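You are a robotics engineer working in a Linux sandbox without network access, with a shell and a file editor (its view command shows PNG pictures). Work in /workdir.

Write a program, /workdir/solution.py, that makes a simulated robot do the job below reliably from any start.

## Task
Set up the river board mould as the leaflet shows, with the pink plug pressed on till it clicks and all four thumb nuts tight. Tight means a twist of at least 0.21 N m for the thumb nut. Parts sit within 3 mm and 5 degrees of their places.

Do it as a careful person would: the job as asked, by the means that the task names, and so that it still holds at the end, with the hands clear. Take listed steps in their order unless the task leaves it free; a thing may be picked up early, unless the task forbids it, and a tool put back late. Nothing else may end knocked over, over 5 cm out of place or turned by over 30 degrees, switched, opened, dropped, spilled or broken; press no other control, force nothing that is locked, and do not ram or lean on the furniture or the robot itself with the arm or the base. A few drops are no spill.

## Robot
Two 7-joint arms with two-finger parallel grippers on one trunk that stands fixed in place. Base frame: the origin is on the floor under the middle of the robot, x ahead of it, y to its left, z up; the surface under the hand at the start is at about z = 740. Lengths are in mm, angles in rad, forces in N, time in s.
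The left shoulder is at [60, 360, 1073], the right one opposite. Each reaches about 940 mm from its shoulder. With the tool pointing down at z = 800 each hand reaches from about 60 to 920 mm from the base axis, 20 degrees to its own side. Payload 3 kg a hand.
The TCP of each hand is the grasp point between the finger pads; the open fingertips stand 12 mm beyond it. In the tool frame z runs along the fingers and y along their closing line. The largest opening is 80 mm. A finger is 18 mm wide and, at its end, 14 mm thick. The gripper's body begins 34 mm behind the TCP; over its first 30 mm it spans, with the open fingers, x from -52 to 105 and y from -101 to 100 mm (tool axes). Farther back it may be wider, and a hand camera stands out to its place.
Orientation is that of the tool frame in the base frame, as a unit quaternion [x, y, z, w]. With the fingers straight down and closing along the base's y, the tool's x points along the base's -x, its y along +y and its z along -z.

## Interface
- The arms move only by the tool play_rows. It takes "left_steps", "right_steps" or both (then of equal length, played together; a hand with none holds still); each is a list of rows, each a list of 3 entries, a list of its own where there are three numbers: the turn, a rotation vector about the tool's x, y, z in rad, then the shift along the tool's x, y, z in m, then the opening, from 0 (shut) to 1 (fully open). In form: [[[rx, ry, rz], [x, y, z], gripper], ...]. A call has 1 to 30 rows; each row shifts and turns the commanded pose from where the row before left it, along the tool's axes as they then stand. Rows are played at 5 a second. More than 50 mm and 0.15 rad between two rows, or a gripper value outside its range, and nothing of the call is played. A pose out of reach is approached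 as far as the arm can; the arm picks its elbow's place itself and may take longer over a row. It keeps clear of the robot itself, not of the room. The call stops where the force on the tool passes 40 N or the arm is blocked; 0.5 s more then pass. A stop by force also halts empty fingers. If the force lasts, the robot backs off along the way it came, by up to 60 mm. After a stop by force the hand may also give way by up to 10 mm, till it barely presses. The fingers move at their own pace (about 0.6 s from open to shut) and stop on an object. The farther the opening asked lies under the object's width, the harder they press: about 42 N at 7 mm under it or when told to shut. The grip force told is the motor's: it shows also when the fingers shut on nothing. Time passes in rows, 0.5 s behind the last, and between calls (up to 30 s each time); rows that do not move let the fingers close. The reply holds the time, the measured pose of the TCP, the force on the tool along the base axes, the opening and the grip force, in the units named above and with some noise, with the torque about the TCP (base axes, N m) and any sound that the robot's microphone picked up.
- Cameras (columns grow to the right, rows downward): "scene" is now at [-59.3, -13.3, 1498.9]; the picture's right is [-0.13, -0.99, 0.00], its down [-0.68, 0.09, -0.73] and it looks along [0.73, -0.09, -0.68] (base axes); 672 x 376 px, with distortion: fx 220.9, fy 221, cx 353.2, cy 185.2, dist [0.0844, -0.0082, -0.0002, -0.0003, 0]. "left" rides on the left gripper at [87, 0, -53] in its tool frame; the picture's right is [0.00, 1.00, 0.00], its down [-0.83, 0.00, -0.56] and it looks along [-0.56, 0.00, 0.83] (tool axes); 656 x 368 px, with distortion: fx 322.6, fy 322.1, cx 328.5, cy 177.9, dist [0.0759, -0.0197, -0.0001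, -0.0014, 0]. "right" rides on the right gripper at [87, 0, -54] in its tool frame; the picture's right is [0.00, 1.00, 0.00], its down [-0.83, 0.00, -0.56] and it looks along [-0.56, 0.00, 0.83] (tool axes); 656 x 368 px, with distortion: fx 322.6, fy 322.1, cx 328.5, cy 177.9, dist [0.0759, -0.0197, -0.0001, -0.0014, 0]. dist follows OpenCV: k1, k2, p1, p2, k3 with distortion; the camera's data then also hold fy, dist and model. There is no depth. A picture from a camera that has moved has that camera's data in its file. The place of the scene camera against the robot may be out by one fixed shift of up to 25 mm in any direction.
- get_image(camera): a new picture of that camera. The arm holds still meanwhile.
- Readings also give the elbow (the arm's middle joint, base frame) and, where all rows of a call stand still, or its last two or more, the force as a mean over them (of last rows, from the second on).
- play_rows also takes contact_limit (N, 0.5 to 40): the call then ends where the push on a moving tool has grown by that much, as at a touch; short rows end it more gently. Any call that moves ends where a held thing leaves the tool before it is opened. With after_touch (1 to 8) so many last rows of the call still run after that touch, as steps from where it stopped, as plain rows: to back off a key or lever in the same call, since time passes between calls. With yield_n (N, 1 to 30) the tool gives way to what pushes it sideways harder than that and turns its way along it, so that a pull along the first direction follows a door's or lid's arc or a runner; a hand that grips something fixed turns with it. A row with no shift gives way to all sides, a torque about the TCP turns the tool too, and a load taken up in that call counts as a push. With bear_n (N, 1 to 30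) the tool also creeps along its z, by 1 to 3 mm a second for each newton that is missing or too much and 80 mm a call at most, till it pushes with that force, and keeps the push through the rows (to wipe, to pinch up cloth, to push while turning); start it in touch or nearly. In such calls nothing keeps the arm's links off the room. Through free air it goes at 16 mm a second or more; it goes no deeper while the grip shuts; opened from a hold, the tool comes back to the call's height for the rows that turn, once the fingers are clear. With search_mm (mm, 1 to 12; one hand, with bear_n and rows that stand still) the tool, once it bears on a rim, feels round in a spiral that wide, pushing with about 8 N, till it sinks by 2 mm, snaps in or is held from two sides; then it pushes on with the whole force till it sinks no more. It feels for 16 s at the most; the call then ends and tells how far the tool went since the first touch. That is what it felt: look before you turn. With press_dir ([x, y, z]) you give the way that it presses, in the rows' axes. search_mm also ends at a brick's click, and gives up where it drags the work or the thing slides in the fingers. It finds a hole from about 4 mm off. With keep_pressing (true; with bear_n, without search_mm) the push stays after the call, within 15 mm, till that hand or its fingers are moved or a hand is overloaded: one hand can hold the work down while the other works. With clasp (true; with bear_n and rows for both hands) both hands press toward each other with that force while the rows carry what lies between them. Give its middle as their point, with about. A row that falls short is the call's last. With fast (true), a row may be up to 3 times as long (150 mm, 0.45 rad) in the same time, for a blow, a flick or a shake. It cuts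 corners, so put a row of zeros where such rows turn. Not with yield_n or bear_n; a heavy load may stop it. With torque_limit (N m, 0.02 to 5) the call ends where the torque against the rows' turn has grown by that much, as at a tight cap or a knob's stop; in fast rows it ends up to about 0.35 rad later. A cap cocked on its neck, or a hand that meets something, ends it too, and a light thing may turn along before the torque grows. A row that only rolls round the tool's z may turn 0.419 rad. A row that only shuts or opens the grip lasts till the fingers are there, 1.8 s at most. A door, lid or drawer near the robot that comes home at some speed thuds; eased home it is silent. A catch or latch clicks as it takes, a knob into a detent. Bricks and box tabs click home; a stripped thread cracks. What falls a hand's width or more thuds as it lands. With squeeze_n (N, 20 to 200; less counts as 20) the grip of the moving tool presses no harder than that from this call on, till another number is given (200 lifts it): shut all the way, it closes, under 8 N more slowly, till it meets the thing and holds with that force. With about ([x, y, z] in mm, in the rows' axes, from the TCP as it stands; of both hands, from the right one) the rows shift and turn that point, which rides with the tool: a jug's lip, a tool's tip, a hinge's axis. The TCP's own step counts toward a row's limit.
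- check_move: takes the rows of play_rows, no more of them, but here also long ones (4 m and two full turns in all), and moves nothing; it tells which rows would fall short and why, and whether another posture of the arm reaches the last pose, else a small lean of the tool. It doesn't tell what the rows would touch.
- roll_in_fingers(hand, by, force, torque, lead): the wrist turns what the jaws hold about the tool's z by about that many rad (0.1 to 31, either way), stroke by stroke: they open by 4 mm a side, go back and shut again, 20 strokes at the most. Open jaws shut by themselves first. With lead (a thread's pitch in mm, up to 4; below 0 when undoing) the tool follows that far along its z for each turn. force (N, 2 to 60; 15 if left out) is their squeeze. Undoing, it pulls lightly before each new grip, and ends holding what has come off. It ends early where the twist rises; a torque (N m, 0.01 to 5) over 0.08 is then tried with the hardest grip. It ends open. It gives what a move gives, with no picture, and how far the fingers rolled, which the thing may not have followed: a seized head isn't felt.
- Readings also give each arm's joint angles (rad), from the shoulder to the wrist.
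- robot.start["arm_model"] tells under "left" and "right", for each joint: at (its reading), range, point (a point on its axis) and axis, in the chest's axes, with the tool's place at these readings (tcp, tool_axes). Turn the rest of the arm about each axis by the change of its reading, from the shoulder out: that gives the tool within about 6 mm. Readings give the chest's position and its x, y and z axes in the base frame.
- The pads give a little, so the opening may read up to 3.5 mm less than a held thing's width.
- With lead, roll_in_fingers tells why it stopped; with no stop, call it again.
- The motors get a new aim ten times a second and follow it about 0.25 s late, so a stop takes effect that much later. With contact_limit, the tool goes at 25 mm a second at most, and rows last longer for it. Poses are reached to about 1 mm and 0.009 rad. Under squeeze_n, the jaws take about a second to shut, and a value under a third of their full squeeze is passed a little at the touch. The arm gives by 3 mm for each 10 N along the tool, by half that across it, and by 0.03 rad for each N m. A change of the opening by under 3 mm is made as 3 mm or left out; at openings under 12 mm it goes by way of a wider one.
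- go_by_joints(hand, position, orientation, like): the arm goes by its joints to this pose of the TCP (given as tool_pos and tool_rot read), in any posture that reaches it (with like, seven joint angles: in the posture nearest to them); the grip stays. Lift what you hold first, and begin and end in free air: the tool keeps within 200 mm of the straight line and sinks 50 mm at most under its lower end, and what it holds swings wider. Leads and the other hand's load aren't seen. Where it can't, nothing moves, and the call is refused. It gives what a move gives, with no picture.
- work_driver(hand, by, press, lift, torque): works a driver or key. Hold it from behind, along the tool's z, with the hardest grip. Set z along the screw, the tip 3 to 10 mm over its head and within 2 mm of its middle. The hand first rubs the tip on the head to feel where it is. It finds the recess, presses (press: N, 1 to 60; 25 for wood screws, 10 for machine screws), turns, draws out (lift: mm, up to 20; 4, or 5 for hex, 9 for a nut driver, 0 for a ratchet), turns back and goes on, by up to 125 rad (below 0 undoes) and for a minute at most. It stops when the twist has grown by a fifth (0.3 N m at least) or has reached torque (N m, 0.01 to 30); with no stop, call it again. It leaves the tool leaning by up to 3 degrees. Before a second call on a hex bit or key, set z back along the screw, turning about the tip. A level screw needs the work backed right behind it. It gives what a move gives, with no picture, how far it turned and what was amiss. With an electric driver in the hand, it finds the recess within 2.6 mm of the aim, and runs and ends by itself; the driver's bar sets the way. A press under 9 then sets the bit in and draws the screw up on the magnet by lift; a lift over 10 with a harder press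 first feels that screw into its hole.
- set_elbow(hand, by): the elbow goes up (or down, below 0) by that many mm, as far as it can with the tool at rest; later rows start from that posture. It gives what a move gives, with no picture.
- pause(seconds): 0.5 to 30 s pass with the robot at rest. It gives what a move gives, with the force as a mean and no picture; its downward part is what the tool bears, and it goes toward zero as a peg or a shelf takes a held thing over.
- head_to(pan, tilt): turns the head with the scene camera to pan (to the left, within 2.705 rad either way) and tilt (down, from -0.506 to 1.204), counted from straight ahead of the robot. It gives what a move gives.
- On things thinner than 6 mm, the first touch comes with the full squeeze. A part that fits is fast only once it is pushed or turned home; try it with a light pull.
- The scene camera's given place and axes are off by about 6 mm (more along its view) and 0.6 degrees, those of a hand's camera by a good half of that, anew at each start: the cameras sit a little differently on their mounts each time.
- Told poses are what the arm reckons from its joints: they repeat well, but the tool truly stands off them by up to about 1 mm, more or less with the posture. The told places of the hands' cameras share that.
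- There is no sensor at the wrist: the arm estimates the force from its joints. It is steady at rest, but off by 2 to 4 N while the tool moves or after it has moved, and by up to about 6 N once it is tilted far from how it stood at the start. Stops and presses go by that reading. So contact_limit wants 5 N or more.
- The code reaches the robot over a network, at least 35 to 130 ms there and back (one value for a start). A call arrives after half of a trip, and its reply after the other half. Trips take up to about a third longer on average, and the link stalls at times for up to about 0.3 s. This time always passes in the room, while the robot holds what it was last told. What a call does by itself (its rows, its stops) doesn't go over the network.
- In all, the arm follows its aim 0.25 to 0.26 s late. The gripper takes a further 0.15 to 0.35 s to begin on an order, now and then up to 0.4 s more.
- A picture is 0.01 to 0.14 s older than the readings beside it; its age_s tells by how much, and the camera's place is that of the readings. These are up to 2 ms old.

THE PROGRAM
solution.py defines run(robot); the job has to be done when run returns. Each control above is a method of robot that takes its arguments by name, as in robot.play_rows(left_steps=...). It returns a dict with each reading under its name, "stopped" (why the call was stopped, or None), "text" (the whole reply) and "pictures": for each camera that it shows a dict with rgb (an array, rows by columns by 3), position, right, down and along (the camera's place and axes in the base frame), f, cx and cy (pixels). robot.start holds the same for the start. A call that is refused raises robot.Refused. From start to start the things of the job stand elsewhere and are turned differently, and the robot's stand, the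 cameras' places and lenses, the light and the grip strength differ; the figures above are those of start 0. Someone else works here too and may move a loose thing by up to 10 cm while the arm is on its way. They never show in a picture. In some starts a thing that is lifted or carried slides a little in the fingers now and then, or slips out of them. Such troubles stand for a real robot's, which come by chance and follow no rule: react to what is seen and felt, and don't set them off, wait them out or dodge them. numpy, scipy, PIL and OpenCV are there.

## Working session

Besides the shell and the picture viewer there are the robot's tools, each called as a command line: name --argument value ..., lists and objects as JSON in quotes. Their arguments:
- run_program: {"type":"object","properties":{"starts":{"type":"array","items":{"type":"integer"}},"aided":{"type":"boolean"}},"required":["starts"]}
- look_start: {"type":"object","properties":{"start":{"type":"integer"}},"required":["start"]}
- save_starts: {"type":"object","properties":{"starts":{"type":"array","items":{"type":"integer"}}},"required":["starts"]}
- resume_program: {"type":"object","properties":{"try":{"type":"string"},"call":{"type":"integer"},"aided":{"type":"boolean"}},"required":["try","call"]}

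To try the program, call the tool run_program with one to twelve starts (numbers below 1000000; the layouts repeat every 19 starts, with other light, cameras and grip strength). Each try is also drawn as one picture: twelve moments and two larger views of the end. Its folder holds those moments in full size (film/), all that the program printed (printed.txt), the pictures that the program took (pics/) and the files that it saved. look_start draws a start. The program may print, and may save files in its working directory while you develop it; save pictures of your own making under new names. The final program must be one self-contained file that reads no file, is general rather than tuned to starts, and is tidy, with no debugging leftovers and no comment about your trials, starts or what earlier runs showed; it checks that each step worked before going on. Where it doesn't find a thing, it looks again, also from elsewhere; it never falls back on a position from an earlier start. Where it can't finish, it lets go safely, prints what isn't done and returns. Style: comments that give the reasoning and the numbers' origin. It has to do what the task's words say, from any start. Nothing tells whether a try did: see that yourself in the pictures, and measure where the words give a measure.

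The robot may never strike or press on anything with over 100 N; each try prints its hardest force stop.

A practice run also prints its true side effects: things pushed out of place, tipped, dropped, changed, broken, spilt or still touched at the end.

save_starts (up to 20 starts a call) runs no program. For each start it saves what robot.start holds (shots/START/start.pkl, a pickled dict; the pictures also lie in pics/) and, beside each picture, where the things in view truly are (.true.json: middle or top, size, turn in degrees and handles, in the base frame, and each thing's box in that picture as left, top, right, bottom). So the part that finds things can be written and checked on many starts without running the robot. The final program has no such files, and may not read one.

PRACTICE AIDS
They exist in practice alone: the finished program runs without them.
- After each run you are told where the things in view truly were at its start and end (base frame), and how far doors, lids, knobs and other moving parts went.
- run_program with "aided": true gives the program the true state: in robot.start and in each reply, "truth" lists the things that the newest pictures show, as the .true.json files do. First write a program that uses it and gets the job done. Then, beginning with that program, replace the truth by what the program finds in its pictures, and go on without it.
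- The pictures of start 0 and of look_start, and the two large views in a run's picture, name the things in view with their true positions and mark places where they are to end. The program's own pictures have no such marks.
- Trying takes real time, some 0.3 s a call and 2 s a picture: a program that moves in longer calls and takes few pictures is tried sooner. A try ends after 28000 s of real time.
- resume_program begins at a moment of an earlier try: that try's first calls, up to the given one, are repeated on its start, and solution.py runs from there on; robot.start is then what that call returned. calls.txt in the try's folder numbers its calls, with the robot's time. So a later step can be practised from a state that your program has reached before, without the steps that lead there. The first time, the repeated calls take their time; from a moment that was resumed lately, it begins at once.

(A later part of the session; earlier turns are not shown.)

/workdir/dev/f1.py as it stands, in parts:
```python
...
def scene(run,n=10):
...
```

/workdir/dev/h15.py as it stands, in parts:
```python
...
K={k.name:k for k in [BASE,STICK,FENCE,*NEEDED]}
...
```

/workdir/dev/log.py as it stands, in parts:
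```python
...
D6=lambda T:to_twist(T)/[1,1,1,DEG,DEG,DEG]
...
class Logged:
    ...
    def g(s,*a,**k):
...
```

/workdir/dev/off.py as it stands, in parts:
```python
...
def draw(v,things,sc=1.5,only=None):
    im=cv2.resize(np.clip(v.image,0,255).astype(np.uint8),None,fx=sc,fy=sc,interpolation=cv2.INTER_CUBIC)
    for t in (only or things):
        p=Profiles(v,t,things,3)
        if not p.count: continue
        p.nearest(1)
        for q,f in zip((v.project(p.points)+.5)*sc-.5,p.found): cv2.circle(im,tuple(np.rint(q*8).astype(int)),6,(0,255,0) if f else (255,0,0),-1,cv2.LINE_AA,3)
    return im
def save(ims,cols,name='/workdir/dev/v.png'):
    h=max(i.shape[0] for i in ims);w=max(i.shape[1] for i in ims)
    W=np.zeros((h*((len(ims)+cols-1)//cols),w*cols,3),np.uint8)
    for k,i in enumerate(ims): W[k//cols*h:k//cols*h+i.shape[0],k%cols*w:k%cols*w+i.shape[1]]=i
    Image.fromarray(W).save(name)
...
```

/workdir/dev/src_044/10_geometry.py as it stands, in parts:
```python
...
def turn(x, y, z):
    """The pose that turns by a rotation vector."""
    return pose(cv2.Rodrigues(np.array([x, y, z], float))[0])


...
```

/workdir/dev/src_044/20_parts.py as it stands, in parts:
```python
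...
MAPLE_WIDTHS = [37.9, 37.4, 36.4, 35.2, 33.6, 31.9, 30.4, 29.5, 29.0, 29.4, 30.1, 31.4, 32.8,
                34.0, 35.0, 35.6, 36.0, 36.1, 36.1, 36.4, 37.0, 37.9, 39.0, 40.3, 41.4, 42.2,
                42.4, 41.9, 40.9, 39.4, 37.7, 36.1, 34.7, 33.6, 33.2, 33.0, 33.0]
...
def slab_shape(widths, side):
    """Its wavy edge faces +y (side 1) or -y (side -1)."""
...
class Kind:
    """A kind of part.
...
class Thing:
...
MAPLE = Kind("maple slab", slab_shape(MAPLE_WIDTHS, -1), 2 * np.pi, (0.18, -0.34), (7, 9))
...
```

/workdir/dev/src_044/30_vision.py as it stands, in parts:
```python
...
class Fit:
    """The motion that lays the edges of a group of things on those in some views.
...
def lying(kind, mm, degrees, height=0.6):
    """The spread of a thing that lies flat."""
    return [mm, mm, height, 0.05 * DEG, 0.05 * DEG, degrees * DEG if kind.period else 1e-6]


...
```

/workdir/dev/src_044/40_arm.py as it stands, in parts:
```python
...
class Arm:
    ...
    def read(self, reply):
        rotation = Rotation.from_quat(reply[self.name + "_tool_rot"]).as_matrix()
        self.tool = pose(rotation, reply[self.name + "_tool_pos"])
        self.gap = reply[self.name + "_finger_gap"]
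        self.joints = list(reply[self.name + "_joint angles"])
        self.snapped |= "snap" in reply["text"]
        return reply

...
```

```bash
cd /workdir; cat dev/log.py dev/x3.py dev/x11.py dev/x14.py; echo ------; cat dev/off.py dev/h15.py dev/sub.py dev/dg.sh; ls dev | tr '\n' ' '
```

```text
# ---- development logging
import pickle, re, time, sys
LOG=open('log.txt','w'); REC={'views':[],'fits':[]}; STATE={'n':0}
np.set_printoptions(precision=2,suppress=True,linewidth=220)
D6=lambda T:to_twist(T)/[1,1,1,DEG,DEG,DEG]
def note(*a):
    print('#',*[D6(x) if isinstance(x,np.ndarray) and x.shape==(4,4) else (round(x,2) if isinstance(x,float) else x) for x in a],file=LOG,flush=True)
class Logged:
    def __init__(s,r): s.r=r; s.start=r.start; s.Refused=r.Refused
    def __getattr__(s,name):
        f=getattr(s.r,name)
        def call(**k):
            STATE['n']+=1
            try: r=f(**k)
            except Exception as e:
                print(STATE['n'],name,'REFUSED',e,file=LOG,flush=True); raise
            STATE['last']=r
            if name=='roll_in_fingers' and not STATE.get('keys'): STATE['keys']=1; print('KEYS',list(r),file=LOG)
            if name=='get_image':
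                print(STATE['n'],'image',k['camera'],file=LOG,flush=True); return r
            h='left' if 'left_steps' in k or k.get('hand')=='left' else 'right' if 'right_steps' in k or k.get('hand')=='right' else STATE.get('h','right')
            STATE['h']=h
            o={a:(len(b) if a.endswith('steps') else np.round(b,2).tolist() if isinstance(b,(list,float)) else b) for a,b in k.items()}
            extra=[l for l in r['text'].split('\n') if not re.match(r'(t|left_.*?|right_.*?|chest .*?|head .*?|truth):|.* joints allow|stopped in row',l) and l.strip()]
            print(STATE['n'],name[:4],str(o).replace("'",'').replace('_steps',''),'t',r.get('t'),np.array(r[h+'_tool_pos']),'F',np.array(r[h+'_force']),'J',np.round(r[h+'_joint angles'][:3],1),'REACH' if 'out of reach' in r['text'] else '','gap',r[h+'_finger_gap'],r[h+'_grip_force'],(r['stopped'] or '').replace('the force on the tool changed by as much as was asked; the commanded pose now lies on the row\'s line, as far along as the tool got','TOUCH'),' | '.join(extra)[:600] if (r['stopped'] or name!='play_rows' or len(k)>1 or 'sound' in r['text'] or 'hear' in r['text']) else '',file=LOG,flush=True)
            return r
        return call
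_vi=View.__init__
def _view(s,arm,p):
    _vi(s,arm,p); s.id=STATE['n']
    if not arm: return
    REC['views'].append(dict(id=s.id,arm=arm.name,tool=s.tool,gap=arm.gap,meta={k:v for k,v in p.items() if k!='rgb'},truth=STATE['last'].get('truth')))
View.__init__=_view
_fi=Fit.__init__
def _fit(s,group,views,others,spread,frame=None):
    t=time.time(); _fi(s,group,views,others,spread,frame)
    STATE.setdefault('sups',[]).append(s.support)
    if STATE.get('quiet'): return
    pk=lambda L:[(x.kind.name,x.pose) for x in L]
    REC['fits'].append(dict(group=pk(group),others=pk([o for o in others if o not in group]),views=[(v.id,v.arm.mount,v.nudge) for v in views],spread=spread,frame=frame,motion=s.motion,by=sys._getframe(1).f_code.co_name))
    k=np.array([1,1,1,DEG,DEG,DEG])
    print('  fit',len(REC['fits'])-1,sys._getframe(1).f_code.co_name,group[0].kind.name,len(group),'sup %.2f'%s.support,s.twist/k,'%.1fs'%(time.time()-t),file=LOG,flush=True)
Fit.__init__=_fit
def dump(): pickle.dump(REC,open('rec.pkl','wb'))
def wrapm(cls,name,before=None,after=None,quiet=False):
    f=getattr(cls,name)
    def g(s,*a,**k):
        if before: before(s,*a,**k)
        q=STATE.get('quiet'); STATE['quiet']=q or quiet; t=time.time()
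        try: r=f(s,*a,**k)
        except Trouble as e:
            if not getattr(e,'told',0): note('TROUBLE',name,e); e.told=1
            raise
        finally: STATE['quiet']=q
        STATE['dt']=time.time()-t
        if after: after(s,r,*a,**k)
        return r
    setattr(cls,name,g)
def off(arm,tool): return pose(tool[:3,:3]) @ inverse(tool) @ arm.tool @ inverse(pose(tool[:3,:3]))
def stock(s,r):
    note('stock %.0fs'%STATE['dt'],s.frame,{k.name:s.missing(k) for k in NEEDED if s.missing(k)},*[inverse(MOUNT)@a.mount for a in s.arms])
    note('  ',*[t.kind.name[:4]+str(np.rint(D6(inverse(s.frame)@t.pose)[[0,1,2,5]]).astype(int).tolist()).replace(' ','') for t in s.loose+s.fixed])
wrapm(Bench,'survey',after=stock,quiet=True); wrapm(Bench,'survey_again',after=stock,quiet=True)
wrapm(Job,'fit_part',before=lambda s,m,st,p:note('====',m.thing.kind.name,(inverse(s.frame)@m.thing.pose)[:2,3].round(),'->',p[:2,3],m.arm.name,m.hold.tool[:3,3],m.arm.heading(m.goal@m.grasp)/DEG,time.time()-T0))
wrapm(Job,'set_aside',before=lambda s,t,g,*c:note("==== STAGE",t.kind.name,len(c)),after=lambda s,r,t,g,*c:note('staged',inverse(s.frame)@t.pose,STATE['dt']))
wrapm(Job,'lower',after=lambda s,r,a,tool,rise,*b:note('lowered',r,'rise',rise,off(a,tool)))
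def _w0(s,d): STATE['w']=s.tool
wrapm(Arm,'wiggle',before=_w0,after=lambda s,r,d:note('wiggle at',STATE['w'][2,3]-752,'moved',s.tool[:3,3]-STATE['w'][:3,3]))
wrapm(Job,'press_plug',after=lambda s,r,a,tool:note('pressed',off(a,tool)))
wrapm(Job,'see_in_hand',after=lambda s,r,m,v,*a:note('held',m.held@m.grasp,'sup %.2f %.2f'%tuple(STATE['sups'][-2:])))
wrapm(Job,'lies_at',after=lambda s,r,t,p,v:note('checked',r,t.kind.name,inverse(s.frame@p)@t.pose,'sup %.2f'%STATE['sups'][-1]))
wrapm(Job,'tighten',after=lambda s,r,m:note('tight',r,s.frame))
wrapm(Job,'drag',before=lambda s,m:note('==== DRAG',m.thing.kind.name,inverse(s.frame)@m.origin,inverse(s.frame)@m.goal,m.arm.name,m.arm.heading(m.goal@m.grasp)/DEG))
wrapm(Bench,'balance_colours',after=lambda s,r,v:note('gains',*[a.gain for a in s.arms]))
for n in('choose','let_go','take','make_room','set_down','inspect'): wrapm(Job,n)
_run=run; T0=time.time()
def run(robot):
    try: _run(Logged(robot))
    except Exception:
        import traceback; traceback.print_exc(file=LOG); raise
    finally: note('END',time.time()-T0); dump()
def _bs(s,r,p,out):
    v=s.arms[int((s.frame@p)[1,3]>0)].view; P=[]
    for side in(-1,1):
        g=np.array([[(x,side*(12+o),0) for x in range(-48,49,4)] for o in(0,1,2,3,4,5)]); _,gr,bl=np.moveaxis(v.sample(v.project(carry(s.frame@p,g)))+5,-1,0)
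        P.append((np.log(bl/gr)<-.87).sum(axis=1))
    note('shows',r,p[1,3],out,*P)
wrapm(Job,'block_shows',after=_bs)
wrapm(Job,'push_over',before=lambda s,t:note('==== PUSH',t.kind.name,(inverse(s.frame)@t.pose)[:3,3],t.pose[:3,2]))
def restore(robot,run,fit,gains,also=None):
    s=int(run.split('start')[1]); R=pickle.load(open('/workdir/runs/%s/rec.pkl'%run,'rb')); first=pickle.load(open('/workdir/shots/%d/start.pkl'%(s%19),'rb'))
    now=dict(robot.pause(seconds=0.5)); robot.start=dict(first,**now); robot.start['arm_model']=first['arm_model']; STATE['last']=robot.start
    job=Job(robot); K={k.name:k for k in [BASE,STICK,FENCE,*NEEDED]}; ids={v['id']:v['arm'] for v in R['views']}
    mounts={ids[i]:m for f in R['fits'] for i,m,_ in f['views']}
    for a,g in zip(job.arms,gains): a.mount=mounts[a.name]; a.first_joints=list(first[a.name+'_joint angles']); a.gain=np.array(g,np.float32)
    f=R['fits'][fit]; job.mould=[Thing(K[n],f['motion']@p) for n,p in f['group']]; T=[Thing(K[n],p) for n,p in f['others']]
    job.fixed=[t for t in T if t.kind in(STICK,FENCE)]; job.loose=[t for t in T if t not in job.fixed]; job.fences=np.array([210,545,545.])
    for t in list(job.loose)[:0 if len(job.mould)==1 else None]:
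        if norm((inverse(job.frame)@t.pose)[:2,3])<100: job.loose.remove(t); job.mould.append(t)
    job.doubtful=False
    return job
def _run(robot):
    g=[l for l in open('/workdir/runs/041_start67/log.txt') if l.startswith('# gains')][0]
    job=restore(robot,'041_start67',157,[np.array(x.split(),float) for x in re.findall(r'\[(.*?)\]',g)])
    R=pickle.load(open('/workdir/runs/041_start67/rec.pkl','rb')); K={k.name:k for k in [BASE,STICK,FENCE,*NEEDED]}; f=R['fits'][157]
    T=[Thing(K[n],p) for n,p in f['others']+f['group']]; fr=T[0].pose; w=T[-1]
    job.fixed=[t for t in T if t.kind in(STICK,FENCE)]; job.mould=[t for t in T if t not in job.fixed and abs((inverse(fr)@t.pose)[1,3])<130]; job.loose=[t for t in T if t not in job.fixed+job.mould]
    m=job.can_lift(w); a=job.arms[0]; a.opening=0; a.load=m; note(len(job.mould),len(job.loose),m.arm.name,a.gap)
    first=[lambda: job.see_in_hand(m,a.look())]
    try:
        job.persist(lambda: first and first.pop()())
        step=STEPS[-2]; places=[p for p in step.places if not(p[0,3]<0 and p[1,3]>0)]
        while places: job.persist(lambda: job.fit_next(step,places))
    except Trouble as e: job.undone.append(str(e))
    job.stand_clear(); print(job.report())
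------
# offline harness
import glob,json,pickle,time,sys
from PIL import Image
for f in sorted(glob.glob("/workdir/src/*.py")): exec(compile(open(f).read(),f,'exec'))
np.set_printoptions(precision=2,suppress=True,linewidth=200)
KIT=[(BASE,0,0,0,0),(PLUG,130,-70,0,0),(MAPLE,20,-249.3,0,0),(WALNUT,20,248.7,0,0)]
for s in(-1,1):
    KIT+=[(LONG_WALL,45,186*s,0,np.pi*(s>0)),(END_WALL,115,315*s,0,0),(BLOCK,-35,315*s,0,0),(BAR,90,370*s,8,0),(WASHER,55,428*s,8,0),(WASHER,120,428*s,8,0),(NUT,-38,372*s,0,0),(NUT,-15,431*s,0,0)]
def mkarms(s):
    class R: start=pickle.load(open(f'/workdir/shots/{s%19}/start.pkl','rb'))
    return {h:Arm(R,h) for h in('left','right')}
def truebase(s):
    t=[t for t in json.load(open(f'/workdir/shots/{s%19}/pics/000_scene.true.json'))['things']+json.load(open(f'/workdir/shots/{s%19}/pics/000_right.true.json'))['things'] if t['name']=='mould base'][0]
    return level(*t['centre'][:2],752,(t['yaw']+90)*DEG)
def loadrun(d,s):
    arms=mkarms(s); views=[]
    for f in sorted(glob.glob(d+'/pics/*.json')):
        h=f[:-5].split('_')[-1]
        if h=='scene' or '/000_' in f: continue
        p=json.load(open(f)); p['rgb']=np.array(Image.open(f[:-4]+'png').convert('RGB'))
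        a=arms[h]; a.tool=pose(Rotation.from_matrix(np.array([p['right'],p['down'],p['along']]).T).as_matrix(),p['position'])@inverse(MOUNT)
        views.append(View(a,p))
    return arms,views
def draw(v,things,sc=1.5,only=None):
    im=cv2.resize(np.clip(v.image,0,255).astype(np.uint8),None,fx=sc,fy=sc,interpolation=cv2.INTER_CUBIC)
    for t in (only or things):
        p=Profiles(v,t,things,3)
        if not p.count: continue
        p.nearest(1)
        for q,f in zip((v.project(p.points)+.5)*sc-.5,p.found): cv2.circle(im,tuple(np.rint(q*8).astype(int)),6,(0,255,0) if f else (255,0,0),-1,cv2.LINE_AA,3)
    return im
def save(ims,cols,name='/workdir/dev/v.png'):
    h=max(i.shape[0] for i in ims);w=max(i.shape[1] for i in ims)
    W=np.zeros((h*((len(ims)+cols-1)//cols),w*cols,3),np.uint8)
    for k,i in enumerate(ims): W[k//cols*h:k//cols*h+i.shape[0],k%cols*w:k%cols*w+i.shape[1]]=i
    Image.fromarray(W).save(name)
D6=lambda T:to_twist(T)/[1,1,1,DEG,DEG,DEG]
# states after each survey_again of a run: yields (tag, views, mould, loose, fixed)
__name__='x'; exec(open('/workdir/dev/f1.py').read()); import re
K={k.name:k for k in [BASE,STICK,FENCE,*NEEDED]}
def surveys(d):
    run='%d_%s'%(int(d[:3]),d.split('start')[1]); L=open('/workdir/runs/%s/log.txt'%d).read().split('\n')
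    if not any(l.startswith('# TROUBLE') for l in L): return
    s,R,arms,V=scene(run); idx={r['id']:i for i,r in enumerate(R['views'])}; ids=None
    g=next((l for l in L if l.startswith('# gains')),None)
    if g:
        for n,x in zip(('right','left'),re.findall(r'\[(.*?)\]',g)): arms[n].gain=np.array(x.split(),np.float32)
    for i,l in enumerate(L):
        if l.startswith('# TROUBLE'): ids=[]
        elif ids is not None and re.match(r'\d+ image (left|right)',l): ids.append(int(l.split()[0]))
        elif l.startswith('# stock') and ids:
            m=next((m for m in (re.match(r'  fit (\d+) approach',x) for x in L[i:]) if m),None)
            if not m: return
            f=R['fits'][int(m[1])]; T=[Thing(K[n],p) for n,p in f['others']+f['group']]; base=T[0]
            fixed=[t for t in T if t.kind in(STICK,FENCE)]; mould=[t for t in T if t not in fixed and abs((inverse(base.pose)@t.pose)[0,3])<75 and abs((inverse(base.pose)@t.pose)[1,3])<125]
            yield '%s@%d'%(run,ids[0]),[V[idx[k]]() for k in ids],mould,[t for t in T if t not in fixed+mould],fixed; ids=None
if len(sys.argv)>1 and sys.argv[1]=='sup':
    out=collections.defaultdict(list)
    for d in sorted(glob.glob('/workdir/runs/03[45]*')+glob.glob('/workdir/runs/041*')+glob.glob('/workdir/runs/031*')):
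        for tag,views,mould,loose,fixed in surveys(d.split('/')[-1]):
            for t in loose:
                if t.kind in SMALL:
                    f=Fit([t],views[:6],mould+loose+fixed,lying(t.kind,1.5,1)); out[t.kind.name,'67' in tag.split('@')[0]].append((round(f.support,2),tag,np.rint((inverse(mould[0].pose)@t.pose)[:3,3]).astype(int).tolist()))
    for k,v in out.items():
        v.sort(); print(k,len(v),np.percentile([x[0] for x in v],[0,5,10,25,50]).round(2),v[:14 if k==('washer',True) else 5])
def sub(f,a,b):
    s=open('/workdir/src/'+f).read(); assert s.count(a)==1,(f,a,s.count(a)); open('/workdir/src/'+f,'w').write(s.replace(a,b))
#!/bin/bash
# short digest of runs: dev/dg.sh 017
for d in /workdir/runs/$1*; do f=$d/log.txt; echo "$(basename $d): go_by $(grep -c '^[0-9]* go_b' $f) reach $(grep -c REACH $f) maxJ3 $(grep -o 'J \[[^]]*\]' $f | tr -d 'J[]' | awk '{a=$3<0?-$3:$3; if(a>m)m=a} END{print m}') tight $(grep -c 'tight True' $f) $(grep -c 'heard.*thud' $f) thuds"
grep -n "^# \(TROUBLE\|lowered F\|checked F\|tight F\)\|REFUSED\|Error\|left the tool" $f | sed 's/  */ /g; s/F \[.*stopped in/../; s/; the commanded pose is now the measured one//' | cut -c1-140; done
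above.py b1.py b2.py b3.py b4.py b5.py ba.pkl ba.py build.sh cal0.pkl cal0.py cal1.pkl cal12.pkl cal15.pkl cal2.pkl cal3.pkl cal4.pkl cal6.pkl cal8.pkl chk.py dg.sh dims.py drop.py e1.py e2.py e3.py e4.py e5.py f1.py f2.py f3.py g1.py g2.py g3.py g4.py geo.py h1.py h10.py h11.py h12.py h13.py h14.py h15.py h16.py h17.py h18.py h19.py h2.py h3.py h4.py h5.py h6.py h7.py h8.py h9.py k22_1.pkl k22_3.pkl k25_13.pkl last.py lib0.py log.py m1.png m2.png mc.py mc2.py mont.py mv.py o1.txt o2.txt off.py rect.py rect2.py sh.py shapes0.py show.py src_017 src_018 src_025 src_032 src_035 src_041 src_044 st.py stats.pkl sub.py t1.py t10.py t2.py t3.py t4.py t5.py t6.py t7.py t8.py t9.py tab.py tab.txt v.png v2.png vis0.py x1.py x10.py x11.py x12.py x13.py x14.py x2.py x3.py x4.py x5.py x6.py x7.py x8.py x9.py z.py z2.py 
```

```bash
cd /workdir; for s in 87 88; do echo == $s; ls runs/044_start$s; grep -n -i "trying\|not done" runs/044_start$s/printed.txt | head -12; done
```

```text
== 87
calls.txt
film
film.png
log.txt
pics
printed.txt
rec.pkl
solution.py
1:Trying again: the part slipped out of the left hand.
2:Trying again: the part slipped out of the left hand.
3:Trying again: no long wall is to be seen.
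4:Trying again: no long wall is to be seen.
5:Trying again: no long wall is to be seen.
6:Trying again: no long wall is to be seen.
7:Not done: no long wall is to be seen; 1 x long wall not put in; 2 x end wall not put in; 2 x press block not put in; 2 x clamp bar not put in; 4 x washer not put in; 4 x thumb nut not put in.
== 88
calls.txt
film
film.png
log.txt
pics
printed.txt
rec.pkl
solution.py
1:Trying again: the walnut slab lies off its place.
2:Trying again: the part slipped out of the right hand.
3:Trying again: no maple slab is to be seen.
4:Trying again: no maple slab is to be seen.
5:Trying again: no maple slab is to be seen.
6:Trying again: no maple slab is to be seen.
7:Trying again: the maple slab is not where it was.
8:Not done: the maple slab is not where it was; 1 x maple slab not put in; 2 x long wall not put in; 2 x end wall not put in; 2 x press block not put in; 2 x clamp bar not put in; 4 x washer not put in; 4 x thumb nut not put in.
```

```bash
cd /workdir; cat dev/f1.py; grep -n "TROUBLE\|stock\|^#   \|====" runs/044_start88/log.txt | cut -c1-420; echo; grep -n "TROUBLE\|stock\|^#   \|====" runs/044_start87/log.txt | cut -c1-420 | tail -22
```

```text
exec(open('/workdir/dev/off.py').read())
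def scene(run,n=10):
    d='/workdir/runs/%03d_start%s'%(int(run.split('_')[0]),run.split('_')[1]); s=int(run.split('_')[1])
    R=pickle.load(open(d+'/rec.pkl','rb')); arms=mkarms(s); views=[]
    fs=[f for f in sorted(glob.glob(d+'/pics/*t.png')) if '/000_' not in f]
    assert len(fs)==len(R['views'])
    ids={v['id']:v['arm'] for v in R['views']}
    for f in R['fits']:
        for i,m,_ in f['views']: arms[ids[i]].mount=m
    for f,r in list(zip(fs,R['views'])):
        a=arms[r['arm']]; a.tool=r['tool']; a.gap=r['gap']
        views.append(lambda a=a,r=r,f=f:(setattr(a,'tool',r['tool']),setattr(a,'gap',r['gap']),View(a,dict(r['meta'],rgb=np.array(Image.open(f).convert('RGB')))))[2])
    return s,R,arms,views
if __name__=='__main__':
  ims=[]
  for run in sys.argv[1:]:
    s,R,arms,V=scene(run); views=[v() for v in V[-10:]]
    base=Thing(BASE,truebase(s)); base.pose=Fit([base],views,[],lying(BASE,2,1)).pose; known=[base]
    for k in LARGE+SMALL: known+=find(k,NEEDED[k],views,base.pose,known)
    for k in LARGE+SMALL:
        for _ in range(NEEDED[k]-sum(t.kind is k for t in known)):
            t0=time.time(); t=find_fallen(k,views,base.pose,known)
            print(run,k.name,t and D6(inverse(base.pose)@t.pose),t and round(Fit([t],views,known,lying(k,.3,.3)).support,2),'%.0fs'%(time.time()-t0),flush=True)
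            if not t: break
            known.append(t)
            v=min(views,key=lambda v:norm(v.project(t.pose[:3,3])-v.centre)); im=draw(v,known,2,[t]); c=np.clip((v.project(t.pose[:3,3])*2).astype(int),130,[1312-130,736-130])
            ims.append(im[c[1]-130:c[1]+130,c[0]-130:c[0]+130])
  save(ims,5)
28:# stock 497s [ 706.62 -120.04  752.13    0.     -0.      3.35] {} [ 2.86  0.1  -1.87  0.07  0.35  0.33] [ 2.93 -1.24 -4.56 -0.15 -0.15 -0.29]
29:#    long[45,-186,0,0] long[45,186,0,-180] mapl[20,-250,0,0] waln[20,249,0,0] clam[90,371,8,0] clam[90,-371,8,0] end [115,316,1,0] end [115,-315,0,0] pres[-35,315,0,0] pres[-35,-315,0,0] plug[130,-70,0,0] thum[-15,432,0,0] thum[-15,-432,0,0] thum[-38,373,0,0] thum[-38,-372,0,0] wash[55,-429,9,0] wash[120,-429,9,0] wash[120,429,9,0] wash[55,429,9,0] stic[50,370,0,90] stic[130,371,0,90] stic[50,-371,0,90] stic[130,-
30:# ==== plug [130. -70.] -> [  0. -90.] right [-0.36  0.   31.82] [ 18.35   0.   -10.  ] 496.86
63:# ==== walnut slab [ 20. 249.] -> [-35.   0.] left [14.06 -0.01 18.82] [-86.67   0.   -10.  ] 526.18
106:# TROUBLE fit_part the walnut slab lies off its place
124:# stock 24s [ 706.78 -120.48  752.13   -0.     -0.      3.47] {} [ 2.86  0.1  -1.87  0.07  0.35  0.33] [ 2.93 -1.24 -4.56 -0.15 -0.15 -0.29]
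125:#    long[44,-185,0,0] long[45,186,1,180] mapl[19,-248,0,0] waln[-35,-3,21,-91] clam[91,370,9,0] clam[89,-370,8,0] end [115,315,0,0] end [115,-314,0,0] pres[-35,315,1,0] pres[-36,-314,0,0] thum[-14,431,1,0] thum[-16,-431,0,0] thum[-37,372,1,0] thum[-39,-371,0,0] wash[54,-428,8,0] wash[119,-428,8,0] wash[121,428,8,0] wash[56,428,9,0] stic[51,371,0,90] stic[131,371,0,90] stic[49,-370,0,90] stic[129,-370,0,90] stic[
126:# ==== walnut slab [-35.  -3.] -> [-35.   0.] right [15.   -0.01 19.  ] [93.47 -0.    0.  ] 579.2
163:# ==== maple slab [  20. -249.] -> [34.2  0. ] right [-10.     3.15  19.  ] [93.52 -0.    0.  ] 604.18
178:# TROUBLE fit_part the part slipped out of the right hand
211:# stock 126s [ 706.85 -120.4   752.13    0.      0.      3.42] {'maple slab': 1} [ 2.86  0.1  -1.87  0.07  0.35  0.33] [ 2.93 -1.24 -4.56 -0.15 -0.15 -0.29]
212:#    long[44,-186,0,0] long[45,186,1,180] clam[90,370,9,0] clam[89,-370,8,0] end [115,315,1,0] end [114,-315,0,0] pres[-35,315,0,0] pres[-36,-315,0,0] thum[-14,431,1,0] thum[-16,-431,0,0] thum[-37,372,1,0] thum[-39,-372,0,0] wash[54,-428,9,0] wash[119,-428,8,0] wash[121,428,9,0] wash[56,428,9,0] stic[50,371,0,90] stic[130,371,0,90] stic[50,-370,0,90] stic[130,-370,0,90] stic[53,-428,0,0] stic[119,-428,0,0] stic[1
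213:# TROUBLE choose no maple slab is to be seen
245:# stock 165s [ 707.16 -120.31  752.13    0.      0.      3.56] {'maple slab': 1} [ 2.86  0.1  -1.87  0.07  0.35  0.33] [ 2.93 -1.24 -4.56 -0.15 -0.15 -0.29]
246:#    long[44,-186,0,0] long[45,186,1,180] clam[91,370,8,0] clam[88,-370,8,0] end [116,315,0,0] end [114,-315,0,0] pres[-34,315,0,0] pres[-37,-315,0,0] thum[-14,431,0,0] thum[-17,-431,0,0] thum[-37,372,0,0] thum[-40,-372,0,0] wash[53,-428,8,0] wash[118,-428,9,0] wash[121,428,9,0] wash[56,428,9,0] stic[51,371,0,90] stic[131,370,0,90] stic[48,-370,0,90] stic[128,-371,0,90] stic[52,-429,0,0] stic[117,-429,0,0] stic[1
247:# TROUBLE choose no maple slab is to be seen
278:# stock 142s [ 706.66 -120.4   752.13    0.      0.      3.59] {'maple slab': 1} [ 2.86  0.1  -1.87  0.07  0.35  0.33] [ 2.93 -1.24 -4.56 -0.15 -0.15 -0.29]
279:#    long[44,-186,0,0] long[46,186,1,180] clam[92,370,9,0] clam[89,-370,8,0] end [116,314,1,0] end [114,-315,0,0] pres[-34,315,0,0] pres[-36,-314,0,0] thum[-13,431,0,0] thum[-17,-431,0,0] thum[-37,372,0,0] thum[-40,-372,0,0] wash[53,-428,8,0] wash[118,-428,8,0] wash[121,427,8,0] wash[57,428,9,0] stic[52,371,0,90] stic[132,370,0,90] stic[49,-370,0,90] stic[129,-371,0,90] stic[52,-429,0,0] stic[117,-429,0,0] stic[1
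280:# TROUBLE choose no maple slab is to be seen
313:# stock 145s [ 707.09 -120.55  752.13    0.      0.      3.52] {'maple slab': 1} [ 2.86  0.1  -1.87  0.07  0.35  0.33] [ 2.93 -1.24 -4.56 -0.15 -0.15 -0.29]
314:#    long[44,-185,0,0] long[45,186,1,180] clam[91,370,8,0] clam[89,-370,8,0] end [116,315,0,0] end [114,-315,0,0] pres[-34,315,0,0] pres[-36,-314,0,0] thum[-14,431,0,0] thum[-16,-431,0,0] thum[-37,372,0,0] thum[-39,-371,0,0] wash[54,-428,8,0] wash[119,-428,8,0] wash[121,428,8,0] wash[56,428,8,0] stic[51,371,0,90] stic[131,371,0,90] stic[49,-370,0,90] stic[129,-370,0,90] stic[52,-428,0,0] stic[118,-428,0,0] stic[1
315:# TROUBLE choose no maple slab is to be seen
349:# stock 159s [ 706.87 -120.58  752.13    0.      0.      3.47] {} [ 2.86  0.1  -1.87  0.07  0.35  0.33] [ 2.93 -1.24 -4.56 -0.15 -0.15 -0.29]
350:#    long[44,-185,1,0] long[45,186,1,180] clam[91,370,8,0] clam[89,-370,9,0] end [115,315,0,0] end [114,-314,1,0] pres[-35,315,0,0] pres[-36,-314,1,0] thum[-14,431,0,0] thum[-16,-430,1,0] thum[-37,372,1,0] thum[-39,-371,1,0] wash[54,-427,9,0] wash[120,-428,8,0] wash[121,428,8,0] wash[56,428,8,0] mapl[42,-40,21,101] stic[51,371,0,90] stic[131,371,0,90] stic[49,-370,0,90] stic[129,-370,0,90] stic[53,-428,0,0] stic[
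351:# ==== maple slab [ 42. -40.] -> [34.2  0. ] right [10.    2.36 19.  ] [93.47  0.    0.  ] 1352.86
355:# TROUBLE take the maple slab is not where it was
373:# stock 17s [ 707.06 -120.3   752.13    0.      0.      3.5 ] {} [ 2.86  0.1  -1.87  0.07  0.35  0.33] [ 2.93 -1.24 -4.56 -0.15 -0.15 -0.29]
374:#    long[44,-186,1,0] long[45,186,1,180] clam[91,370,8,0] clam[89,-370,8,0] end [115,315,0,0] end [114,-315,0,0] pres[-35,315,0,0] pres[-36,-314,0,0] thum[-14,431,1,0] thum[-17,-431,0,0] thum[-37,372,1,0] thum[-39,-371,0,0] wash[54,-428,9,0] wash[119,-428,9,0] wash[121,428,9,0] wash[56,428,9,0] mapl[41,-41,21,101] stic[51,371,0,90] stic[131,371,0,90] stic[49,-370,0,90] stic[129,-371,0,90] stic[53,-429,0,0] stic[
375:# ==== maple slab [ 41. -41.] -> [34.2  0. ] right [10.    2.36 19.  ] [93.5  0.   0. ] 1378.36
380:# TROUBLE take the maple slab is not where it was

146:# ==== long wall [  46. -186.] -> [67.  0.] right [ 0.  0. 35.] [86.07 -0.   -0.  ] 596.42
189:# ==== long wall [ 45. 187.] -> [-67.   0.] left [ 5.  0. 35.] [-93.88   0.     0.  ] 626.18
202:# TROUBLE take the part slipped out of the left hand
221:# stock 18s [ 716.   -136.62  751.51   -0.     -0.     -3.81] {} [-0.53  4.24 -0.04 -0.09 -0.33 -0.03] [-0.85  1.35 -1.54  0.18  0.37  0.2 ]
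222:#    long[45,185,1,-180] clam[90,370,9,0] clam[91,-371,8,0] end [116,-315,0,0] end [115,315,1,0] pres[-35,315,1,0] pres[-35,-316,0,0] thum[-15,-432,0,0] thum[-15,431,1,0] thum[-38,372,1,0] thum[-37,-373,0,0] wash[121,-429,8,0] wash[55,-429,8,0] wash[55,428,9,0] wash[120,428,9,0] stic[50,370,0,90] stic[130,371,0,90] stic[51,-371,0,90] stic[131,-371,0,90] stic[120,-429,0,0] stic[57,-429,0,0] stic[54,428,0,0] stic[1
223:# ==== long wall [ 45. 185.] -> [-67.   0.] left [ 5.  0. 35.] [-93.81   0.    -0.  ] 653.26
238:# TROUBLE fit_part the part slipped out of the left hand
270:# stock 207s [ 716.12 -136.85  751.51   -0.     -0.     -4.02] {'long wall': 1} [-0.53  4.24 -0.04 -0.09 -0.33 -0.03] [-0.85  1.35 -1.54  0.18  0.37  0.2 ]
271:#    clam[88,371,8,0] clam[92,-370,8,0] end [117,-315,0,0] end [114,316,0,0] pres[-36,315,0,0] pres[-34,-316,0,0] thum[-13,-432,0,0] thum[-17,432,1,0] thum[-40,372,1,0] thum[-36,-373,0,0] wash[122,-428,8,0] wash[57,-429,8,0] wash[53,429,9,0] wash[118,429,9,0] stic[48,371,0,90] stic[128,371,0,90] stic[52,-370,0,90] stic[132,-370,0,90] stic[121,-428,0,0] stic[58,-429,0,0] stic[52,429,0,0] stic[117,429,0,0] fenc[210
272:# TROUBLE choose no long wall is to be seen
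303:# stock 169s [ 716.46 -136.75  751.51    0.      0.     -3.95] {'long wall': 1} [-0.53  4.24 -0.04 -0.09 -0.33 -0.03] [-0.85  1.35 -1.54  0.18  0.37  0.2 ]
304:#    clam[88,370,8,0] clam[91,-370,8,0] end [116,-315,1,0] end [113,316,0,0] pres[-37,315,0,0] pres[-34,-316,0,0] thum[-14,-432,0,0] thum[-17,431,1,0] thum[-40,372,1,0] thum[-37,-373,0,0] wash[122,-428,9,0] wash[56,-429,8,0] wash[53,428,9,0] wash[118,428,9,0] stic[48,371,0,90] stic[128,371,0,90] stic[51,-371,0,90] stic[131,-370,0,90] stic[120,-429,0,0] stic[57,-429,0,0] stic[52,429,0,0] stic[117,429,0,0] fenc[210
305:# TROUBLE choose no long wall is to be seen
337:# stock 157s [ 716.09 -137.14  751.51    0.      0.     -4.07] {'long wall': 1} [-0.53  4.24 -0.04 -0.09 -0.33 -0.03] [-0.85  1.35 -1.54  0.18  0.37  0.2 ]
338:#    clam[88,371,8,0] clam[92,-370,8,0] end [117,-315,0,0] end [113,316,0,0] pres[-37,315,0,0] pres[-33,-316,0,0] thum[-13,-432,0,0] thum[-17,432,0,0] thum[-40,373,0,0] thum[-36,-373,0,0] wash[123,-428,9,0] wash[57,-428,8,0] wash[53,429,8,0] wash[118,429,9,0] stic[48,371,0,90] stic[128,372,0,90] stic[52,-370,0,90] stic[132,-370,0,90] stic[122,-428,0,0] stic[58,-428,0,0] stic[52,429,0,0] stic[117,430,0,0] fenc[210
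339:# TROUBLE choose no long wall is to be seen
371:# stock 169s [ 716.36 -136.59  751.51    0.      0.     -3.97] {'long wall': 1} [-0.53  4.24 -0.04 -0.09 -0.33 -0.03] [-0.85  1.35 -1.54  0.18  0.37  0.2 ]
372:#    clam[89,370,8,0] clam[91,-371,9,0] end [116,-315,1,0] end [114,315,0,0] pres[-36,315,0,0] pres[-34,-316,0,0] thum[-13,-432,0,0] thum[-17,431,0,0] thum[-39,372,1,0] thum[-37,-373,1,0] wash[122,-428,9,0] wash[57,-429,9,0] wash[54,428,9,0] wash[119,428,9,0] stic[48,371,0,90] stic[128,371,0,90] stic[51,-371,0,90] stic[131,-371,0,90] stic[121,-429,0,0] stic[58,-429,0,0] stic[52,429,0,0] stic[117,429,0,0] fenc[210
373:# TROUBLE choose no long wall is to be seen
405:# stock 133s [ 716.43 -136.91  751.51    0.      0.     -4.09] {'long wall': 1} [-0.53  4.24 -0.04 -0.09 -0.33 -0.03] [-0.85  1.35 -1.54  0.18  0.37  0.2 ]
406:#    clam[88,371,8,0] clam[92,-370,8,0] end [117,-314,1,0] end [113,316,0,0] pres[-37,315,0,0] pres[-34,-315,-1,1] thum[-13,-432,0,0] thum[-18,432,0,0] thum[-41,372,0,0] thum[-36,-373,0,0] wash[122,-427,9,0] wash[57,-428,9,0] wash[52,429,9,0] wash[117,429,9,0] stic[48,371,0,90] stic[128,371,0,90] stic[52,-370,0,90] stic[132,-370,0,90] stic[122,-428,0,0] stic[58,-428,0,0] stic[51,429,0,0] stic[116,429,0,0] fenc[21
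407:# TROUBLE choose no long wall is to be seen
```

```bash
cd /workdir; sed -n '163,180p;351,356p;375,382p' runs/044_start88/log.txt | cut -c1-260; cat > dev/i1.py <<'E'
__name__='x'; exec(open('/workdir/dev/h15.py').read())
s,R,arms,V=scene('44_88'); idx={r['id']:i for i,r in enumerate(R['views'])}
ims=[]
for f in R['fits'][-2:]:
    T=[Thing(K[n],p) for n,p in f['others']]; g=Thing(K[f['group'][0][0]],f['motion']@f['group'][0][1]); v=V[idx[f['views'][0][0]]]()
    ims.append(draw(v,T+[g],1.6,[g]+T[:3])); print(D6(inverse(T[0].pose)@g.pose))
save(ims,1)
E
python3 dev/i1.py
```

```text
# ==== maple slab [  20. -249.] -> [34.2  0. ] right [-10.     3.15  19.  ] [93.52 -0.    0.  ] 604.18
105 play {right: 27} t 237.1 [ 732.3 -364.5  887.1] F [ 0.2 -0.9 -0.7] J [-0.3  0.6  0.4]  gap 47.1 0.2  
106 image right
  fit 34 approach maple slab 1 sup 1.00 [ 0.27  0.08  0.38  0.   -0.01  0.09] 0.1s
107 play {right: 5} t 238.9 [ 732.5 -364.4  799.3] F [-0.2 -1.1 -0.6] J [-0.3  0.8  0.3]  gap 47.1 0.0  
108 image right
  fit 35 approach maple slab 1 sup 0.99 [ 0.06 -0.39 -0.08 -0.   -0.   -0.1 ] 0.0s
109 play {right: 10, contact_limit: 10} t 241.7 [ 732.1 -364.2  771.7] F [-0.5 -2.2 -1. ] J [-0.3  0.8  0.3]  gap 47.1 0.0  stops so far: 1, the hardest at 40 N
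110 play {right: 3} t 243.3 [ 732.2 -364.3  772. ] F [-0.7 -2.2 -1.1] J [-0.3  0.8  0.3]  gap 36.3 35.0  
111 play {right: 11} t 246.2 [ 732.6 -364.1  887.1] F [-0.6 -1.2 -1.8] J [-0.4  0.6  0.4]  gap 36.2 35.5  
112 image right
  fit 36 <genexpr> maple slab 1 sup 1.00 [ 0.02 -0.05 -0.28  0.    0.1   0.07] 0.0s
  fit 37 <genexpr> maple slab 1 sup 1.00 [ 0.43 -0.04 -0.56  0.02 -0.09  0.06] 0.0s
# held [-0.83 -0.05  0.39  0.    0.14  0.07] sup 1.00 1.00
113 play {right: 16} t 249.7 [ 696.5 -134.   888.1] F [-0.4 -1.9 -1.5] J [0.2 0.6 0.2]  gap 0.8 0.2 stopped in row 13 (right hand): the held thing left the tool; the commanded pose is now the measured one stops so far: 1, the hardest at 40 N
# TROUBLE fit_part the part slipped out of the right hand
114 play {right: 14} t 253.1 [ 740.4 -396.2  976.8] F [-0.1 -2.  -0.9] J [ 0.   0.6 -0.1]  gap 79.7 0.1  
115 image right
# ==== maple slab [ 42. -40.] -> [34.2  0. ] right [10.    2.36 19.  ] [93.47  0.    0.  ] 1352.86
272 play {right: 14} t 824.9 [ 746.4 -149.9  885.9] F [-1.2 -1.2 -1.2] J [ 0.3  0.7 -0. ]  gap 47.7 0.0  
273 image right
  fit 38 approach maple slab 1 sup 0.61 [ 1.34  0.08 -0.04 -0.   -0.   -0.01] 0.1s
# TROUBLE take the maple slab is not where it was
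274 play {right: 13} t 828.3 [ 719.4 -422.7  976.2] F [ 0.5 -1.3 -0.8] J [-0.2  0.5  0.1]  gap 79.7 0.1  
# ==== maple slab [ 41. -41.] -> [34.2  0. ] right [10.    2.36 19.  ] [93.5  0.   0. ] 1378.36
291 play {right: 14} t 868.1 [ 746.1 -150.4  884.8] F [-0.8 -1.6 -0.1] J [ 0.3  0.7 -0. ]  gap 47.7 0.1  
292 play {right: 3} t 869.3 [ 746.3 -149.9  887.4] F [-0.5 -1.8 -0.5] J [0.3 0.7 0. ]  gap 47.7 0.1  
293 image right
  fit 39 approach maple slab 1 sup 0.66 [ 2.31  0.26  0.06 -0.   -0.    0.15] 0.1s
# TROUBLE take the maple slab is not where it was
294 play {right: 14} t 873.0 [ 439.2 -449.  1032.6] F [-0.5 -0.5 -1.7] J [-0.1 -0.4 -0.2]  gap 47.7 0.0  
# END 1382.44
[ 41.28 -38.93  21.17   0.    -0.   100.68]
[ 40.78 -38.67  20.94   0.01  -0.01 100.69]
```

View /workdir/dev/v.png

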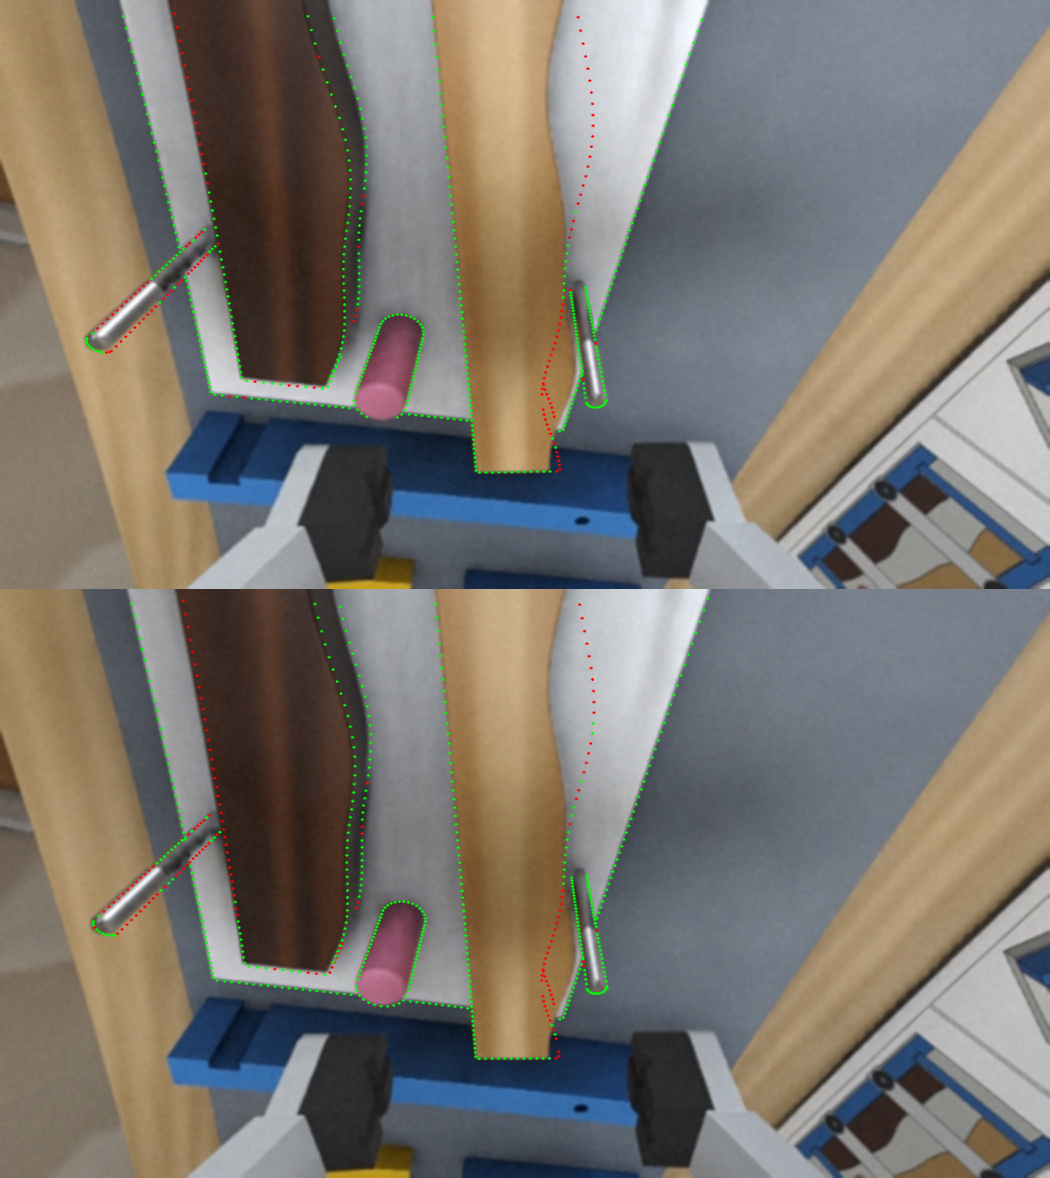

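```bash
cd /workdir; cat > dev/i2.py <<'E'
__name__='x'; exec(open('/workdir/dev/h15.py').read())
s,R,arms,V=scene('44_88'); idx={r['id']:i for i,r in enumerate(R['views'])}
FL=Kind('flipped',slab_shape(MAPLE_WIDTHS,1),2*np.pi,MAPLE.hue,(7,9))
for f in R['fits'][-2:]:
    T=[Thing(K[n],p) for n,p in f['others']]; g=Thing(FL,f['motion']@f['group'][0][1]@turn(0,0,np.pi)); v=V[idx[f['views'][0][0]]]()
    ft=Fit([g],[v],T,lying(FL,2,1)); print('mirrored model support',ft.support,D6(inverse(T[0].pose)@ft.pose))
E
python3 dev/i2.py; grep -n "40 N\|force on the tool passed\|passes" runs/044_start88/log.txt | head -3 | cut -c1-330; grep -n -B3 "hardest at 40" runs/044_start88/log.txt | head -8 | cut -c1-250
echo; for f in runs/0{2[7],3[0145],41,44}_*/log.txt; do awk -v f=$f '/^# ====/{k=$3" "$4} /TROUBLE.*(slipped|lost its)/{print k, $3}' $f; done | sed 's/\[.*\] //; s/\[[-0-9.]*//' | sort | uniq -c; ls -d runs/0{27,3[0145],41,44}_* | wc -l; echo; for f in runs/0{3[0145],41,44}_*/log.txt; do grep -o "hardest at [0-9]* N" $f | tail -1; done | sort | uniq -c
```

```text
mirrored model support 1.0 [ 41.26 -38.8   21.21   0.     0.   -79.37]
mirrored model support 1.0 [ 40.77 -38.66  20.94   0.01   0.01 -79.34]
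38:32 play {right: 3} t 98.1 [ 840.2 -181.2  786.2] F [-0.6 -0.9  1.3] J [ 0.3  1.1 -0.1]  gap 15.4 35.2 stopped in row 1 (right hand): the force on the tool passed its limit at 40 N (the readings are from after the stop); the commanded pose is now the measured one stops so far: 1, the hardest at 40 N
57:40 play {right: 12, contact_limit: 8} t 110.9 [ 712.3 -209.9  807.6] F [-0.7 -2.1 -0.9] J [ 0.3  0.7 -0.1]  gap 17.0 35.2 stopped in row 10 (right hand): TOUCH stops so far: 1, the hardest at 40 N
59:41 play {right: 17, contact_limit: 28} t 114.7 [ 712.2 -209.7  806.3] F [-4.9 -2.4  1.6] J [ 0.3  0.7 -0.1]  gap 17.0 34.6 stopped in row 16 (right hand): TOUCH heard: snap | stops so far: 1, the hardest at 40 N
35-30 image right
36-  fit 1 approach plug 1 sup 0.96 [ 0.43 -0.12 -0.3   0.    0.    0.  ] 0.1s
37-31 play {right: 10, contact_limit: 10} t 96.7 [ 840.  -181.3  784. ] F [ 0.7 -0.8 -0.5] J [ 0.3  1.1 -0.1]  gap 28.1 0.0  
38:32 play {right: 3} t 98.1 [ 840.2 -181.2  786.2] F [-0.6 -0.9  1.3] J [ 0.3  1.1 -0.1]  gap 15.4 35.2 stopped in row 1 (right hand): the force on the tool passed its limit at 40 N (the readings are from after the stop); the commanded pose is now t
--
54-# held [ 0.68  0.13  2.29 -0.06  0.18 -0.  ] sup 0.85 0.92
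55-  fit 9 find_mould mould base 1 sup 0.98 [ 0.03  0.03 -0.03  0.04 -0.02 -0.02] 0.2s
56-39 play {right: 3} t 108.2 [ 711.5 -209.7  819.1] F [ 0.1 -1.7 -0.7] J [ 0.3  0.7 -0.1]  gap 17.0 35.1  

      1 STAGE thumb take
      5 clamp bar take
      2 end wall fit_part
      6 end wall take
      1 long wall fit_part
      4 long wall take
      1 maple slab fit_part
      3 maple slab take
      2 press block fit_part
      2 press block take
      2 thumb nut fit_part
      2 thumb nut take
      1 walnut slab take
      3 washer  fit_part
53

      1 hardest at 40 N
```

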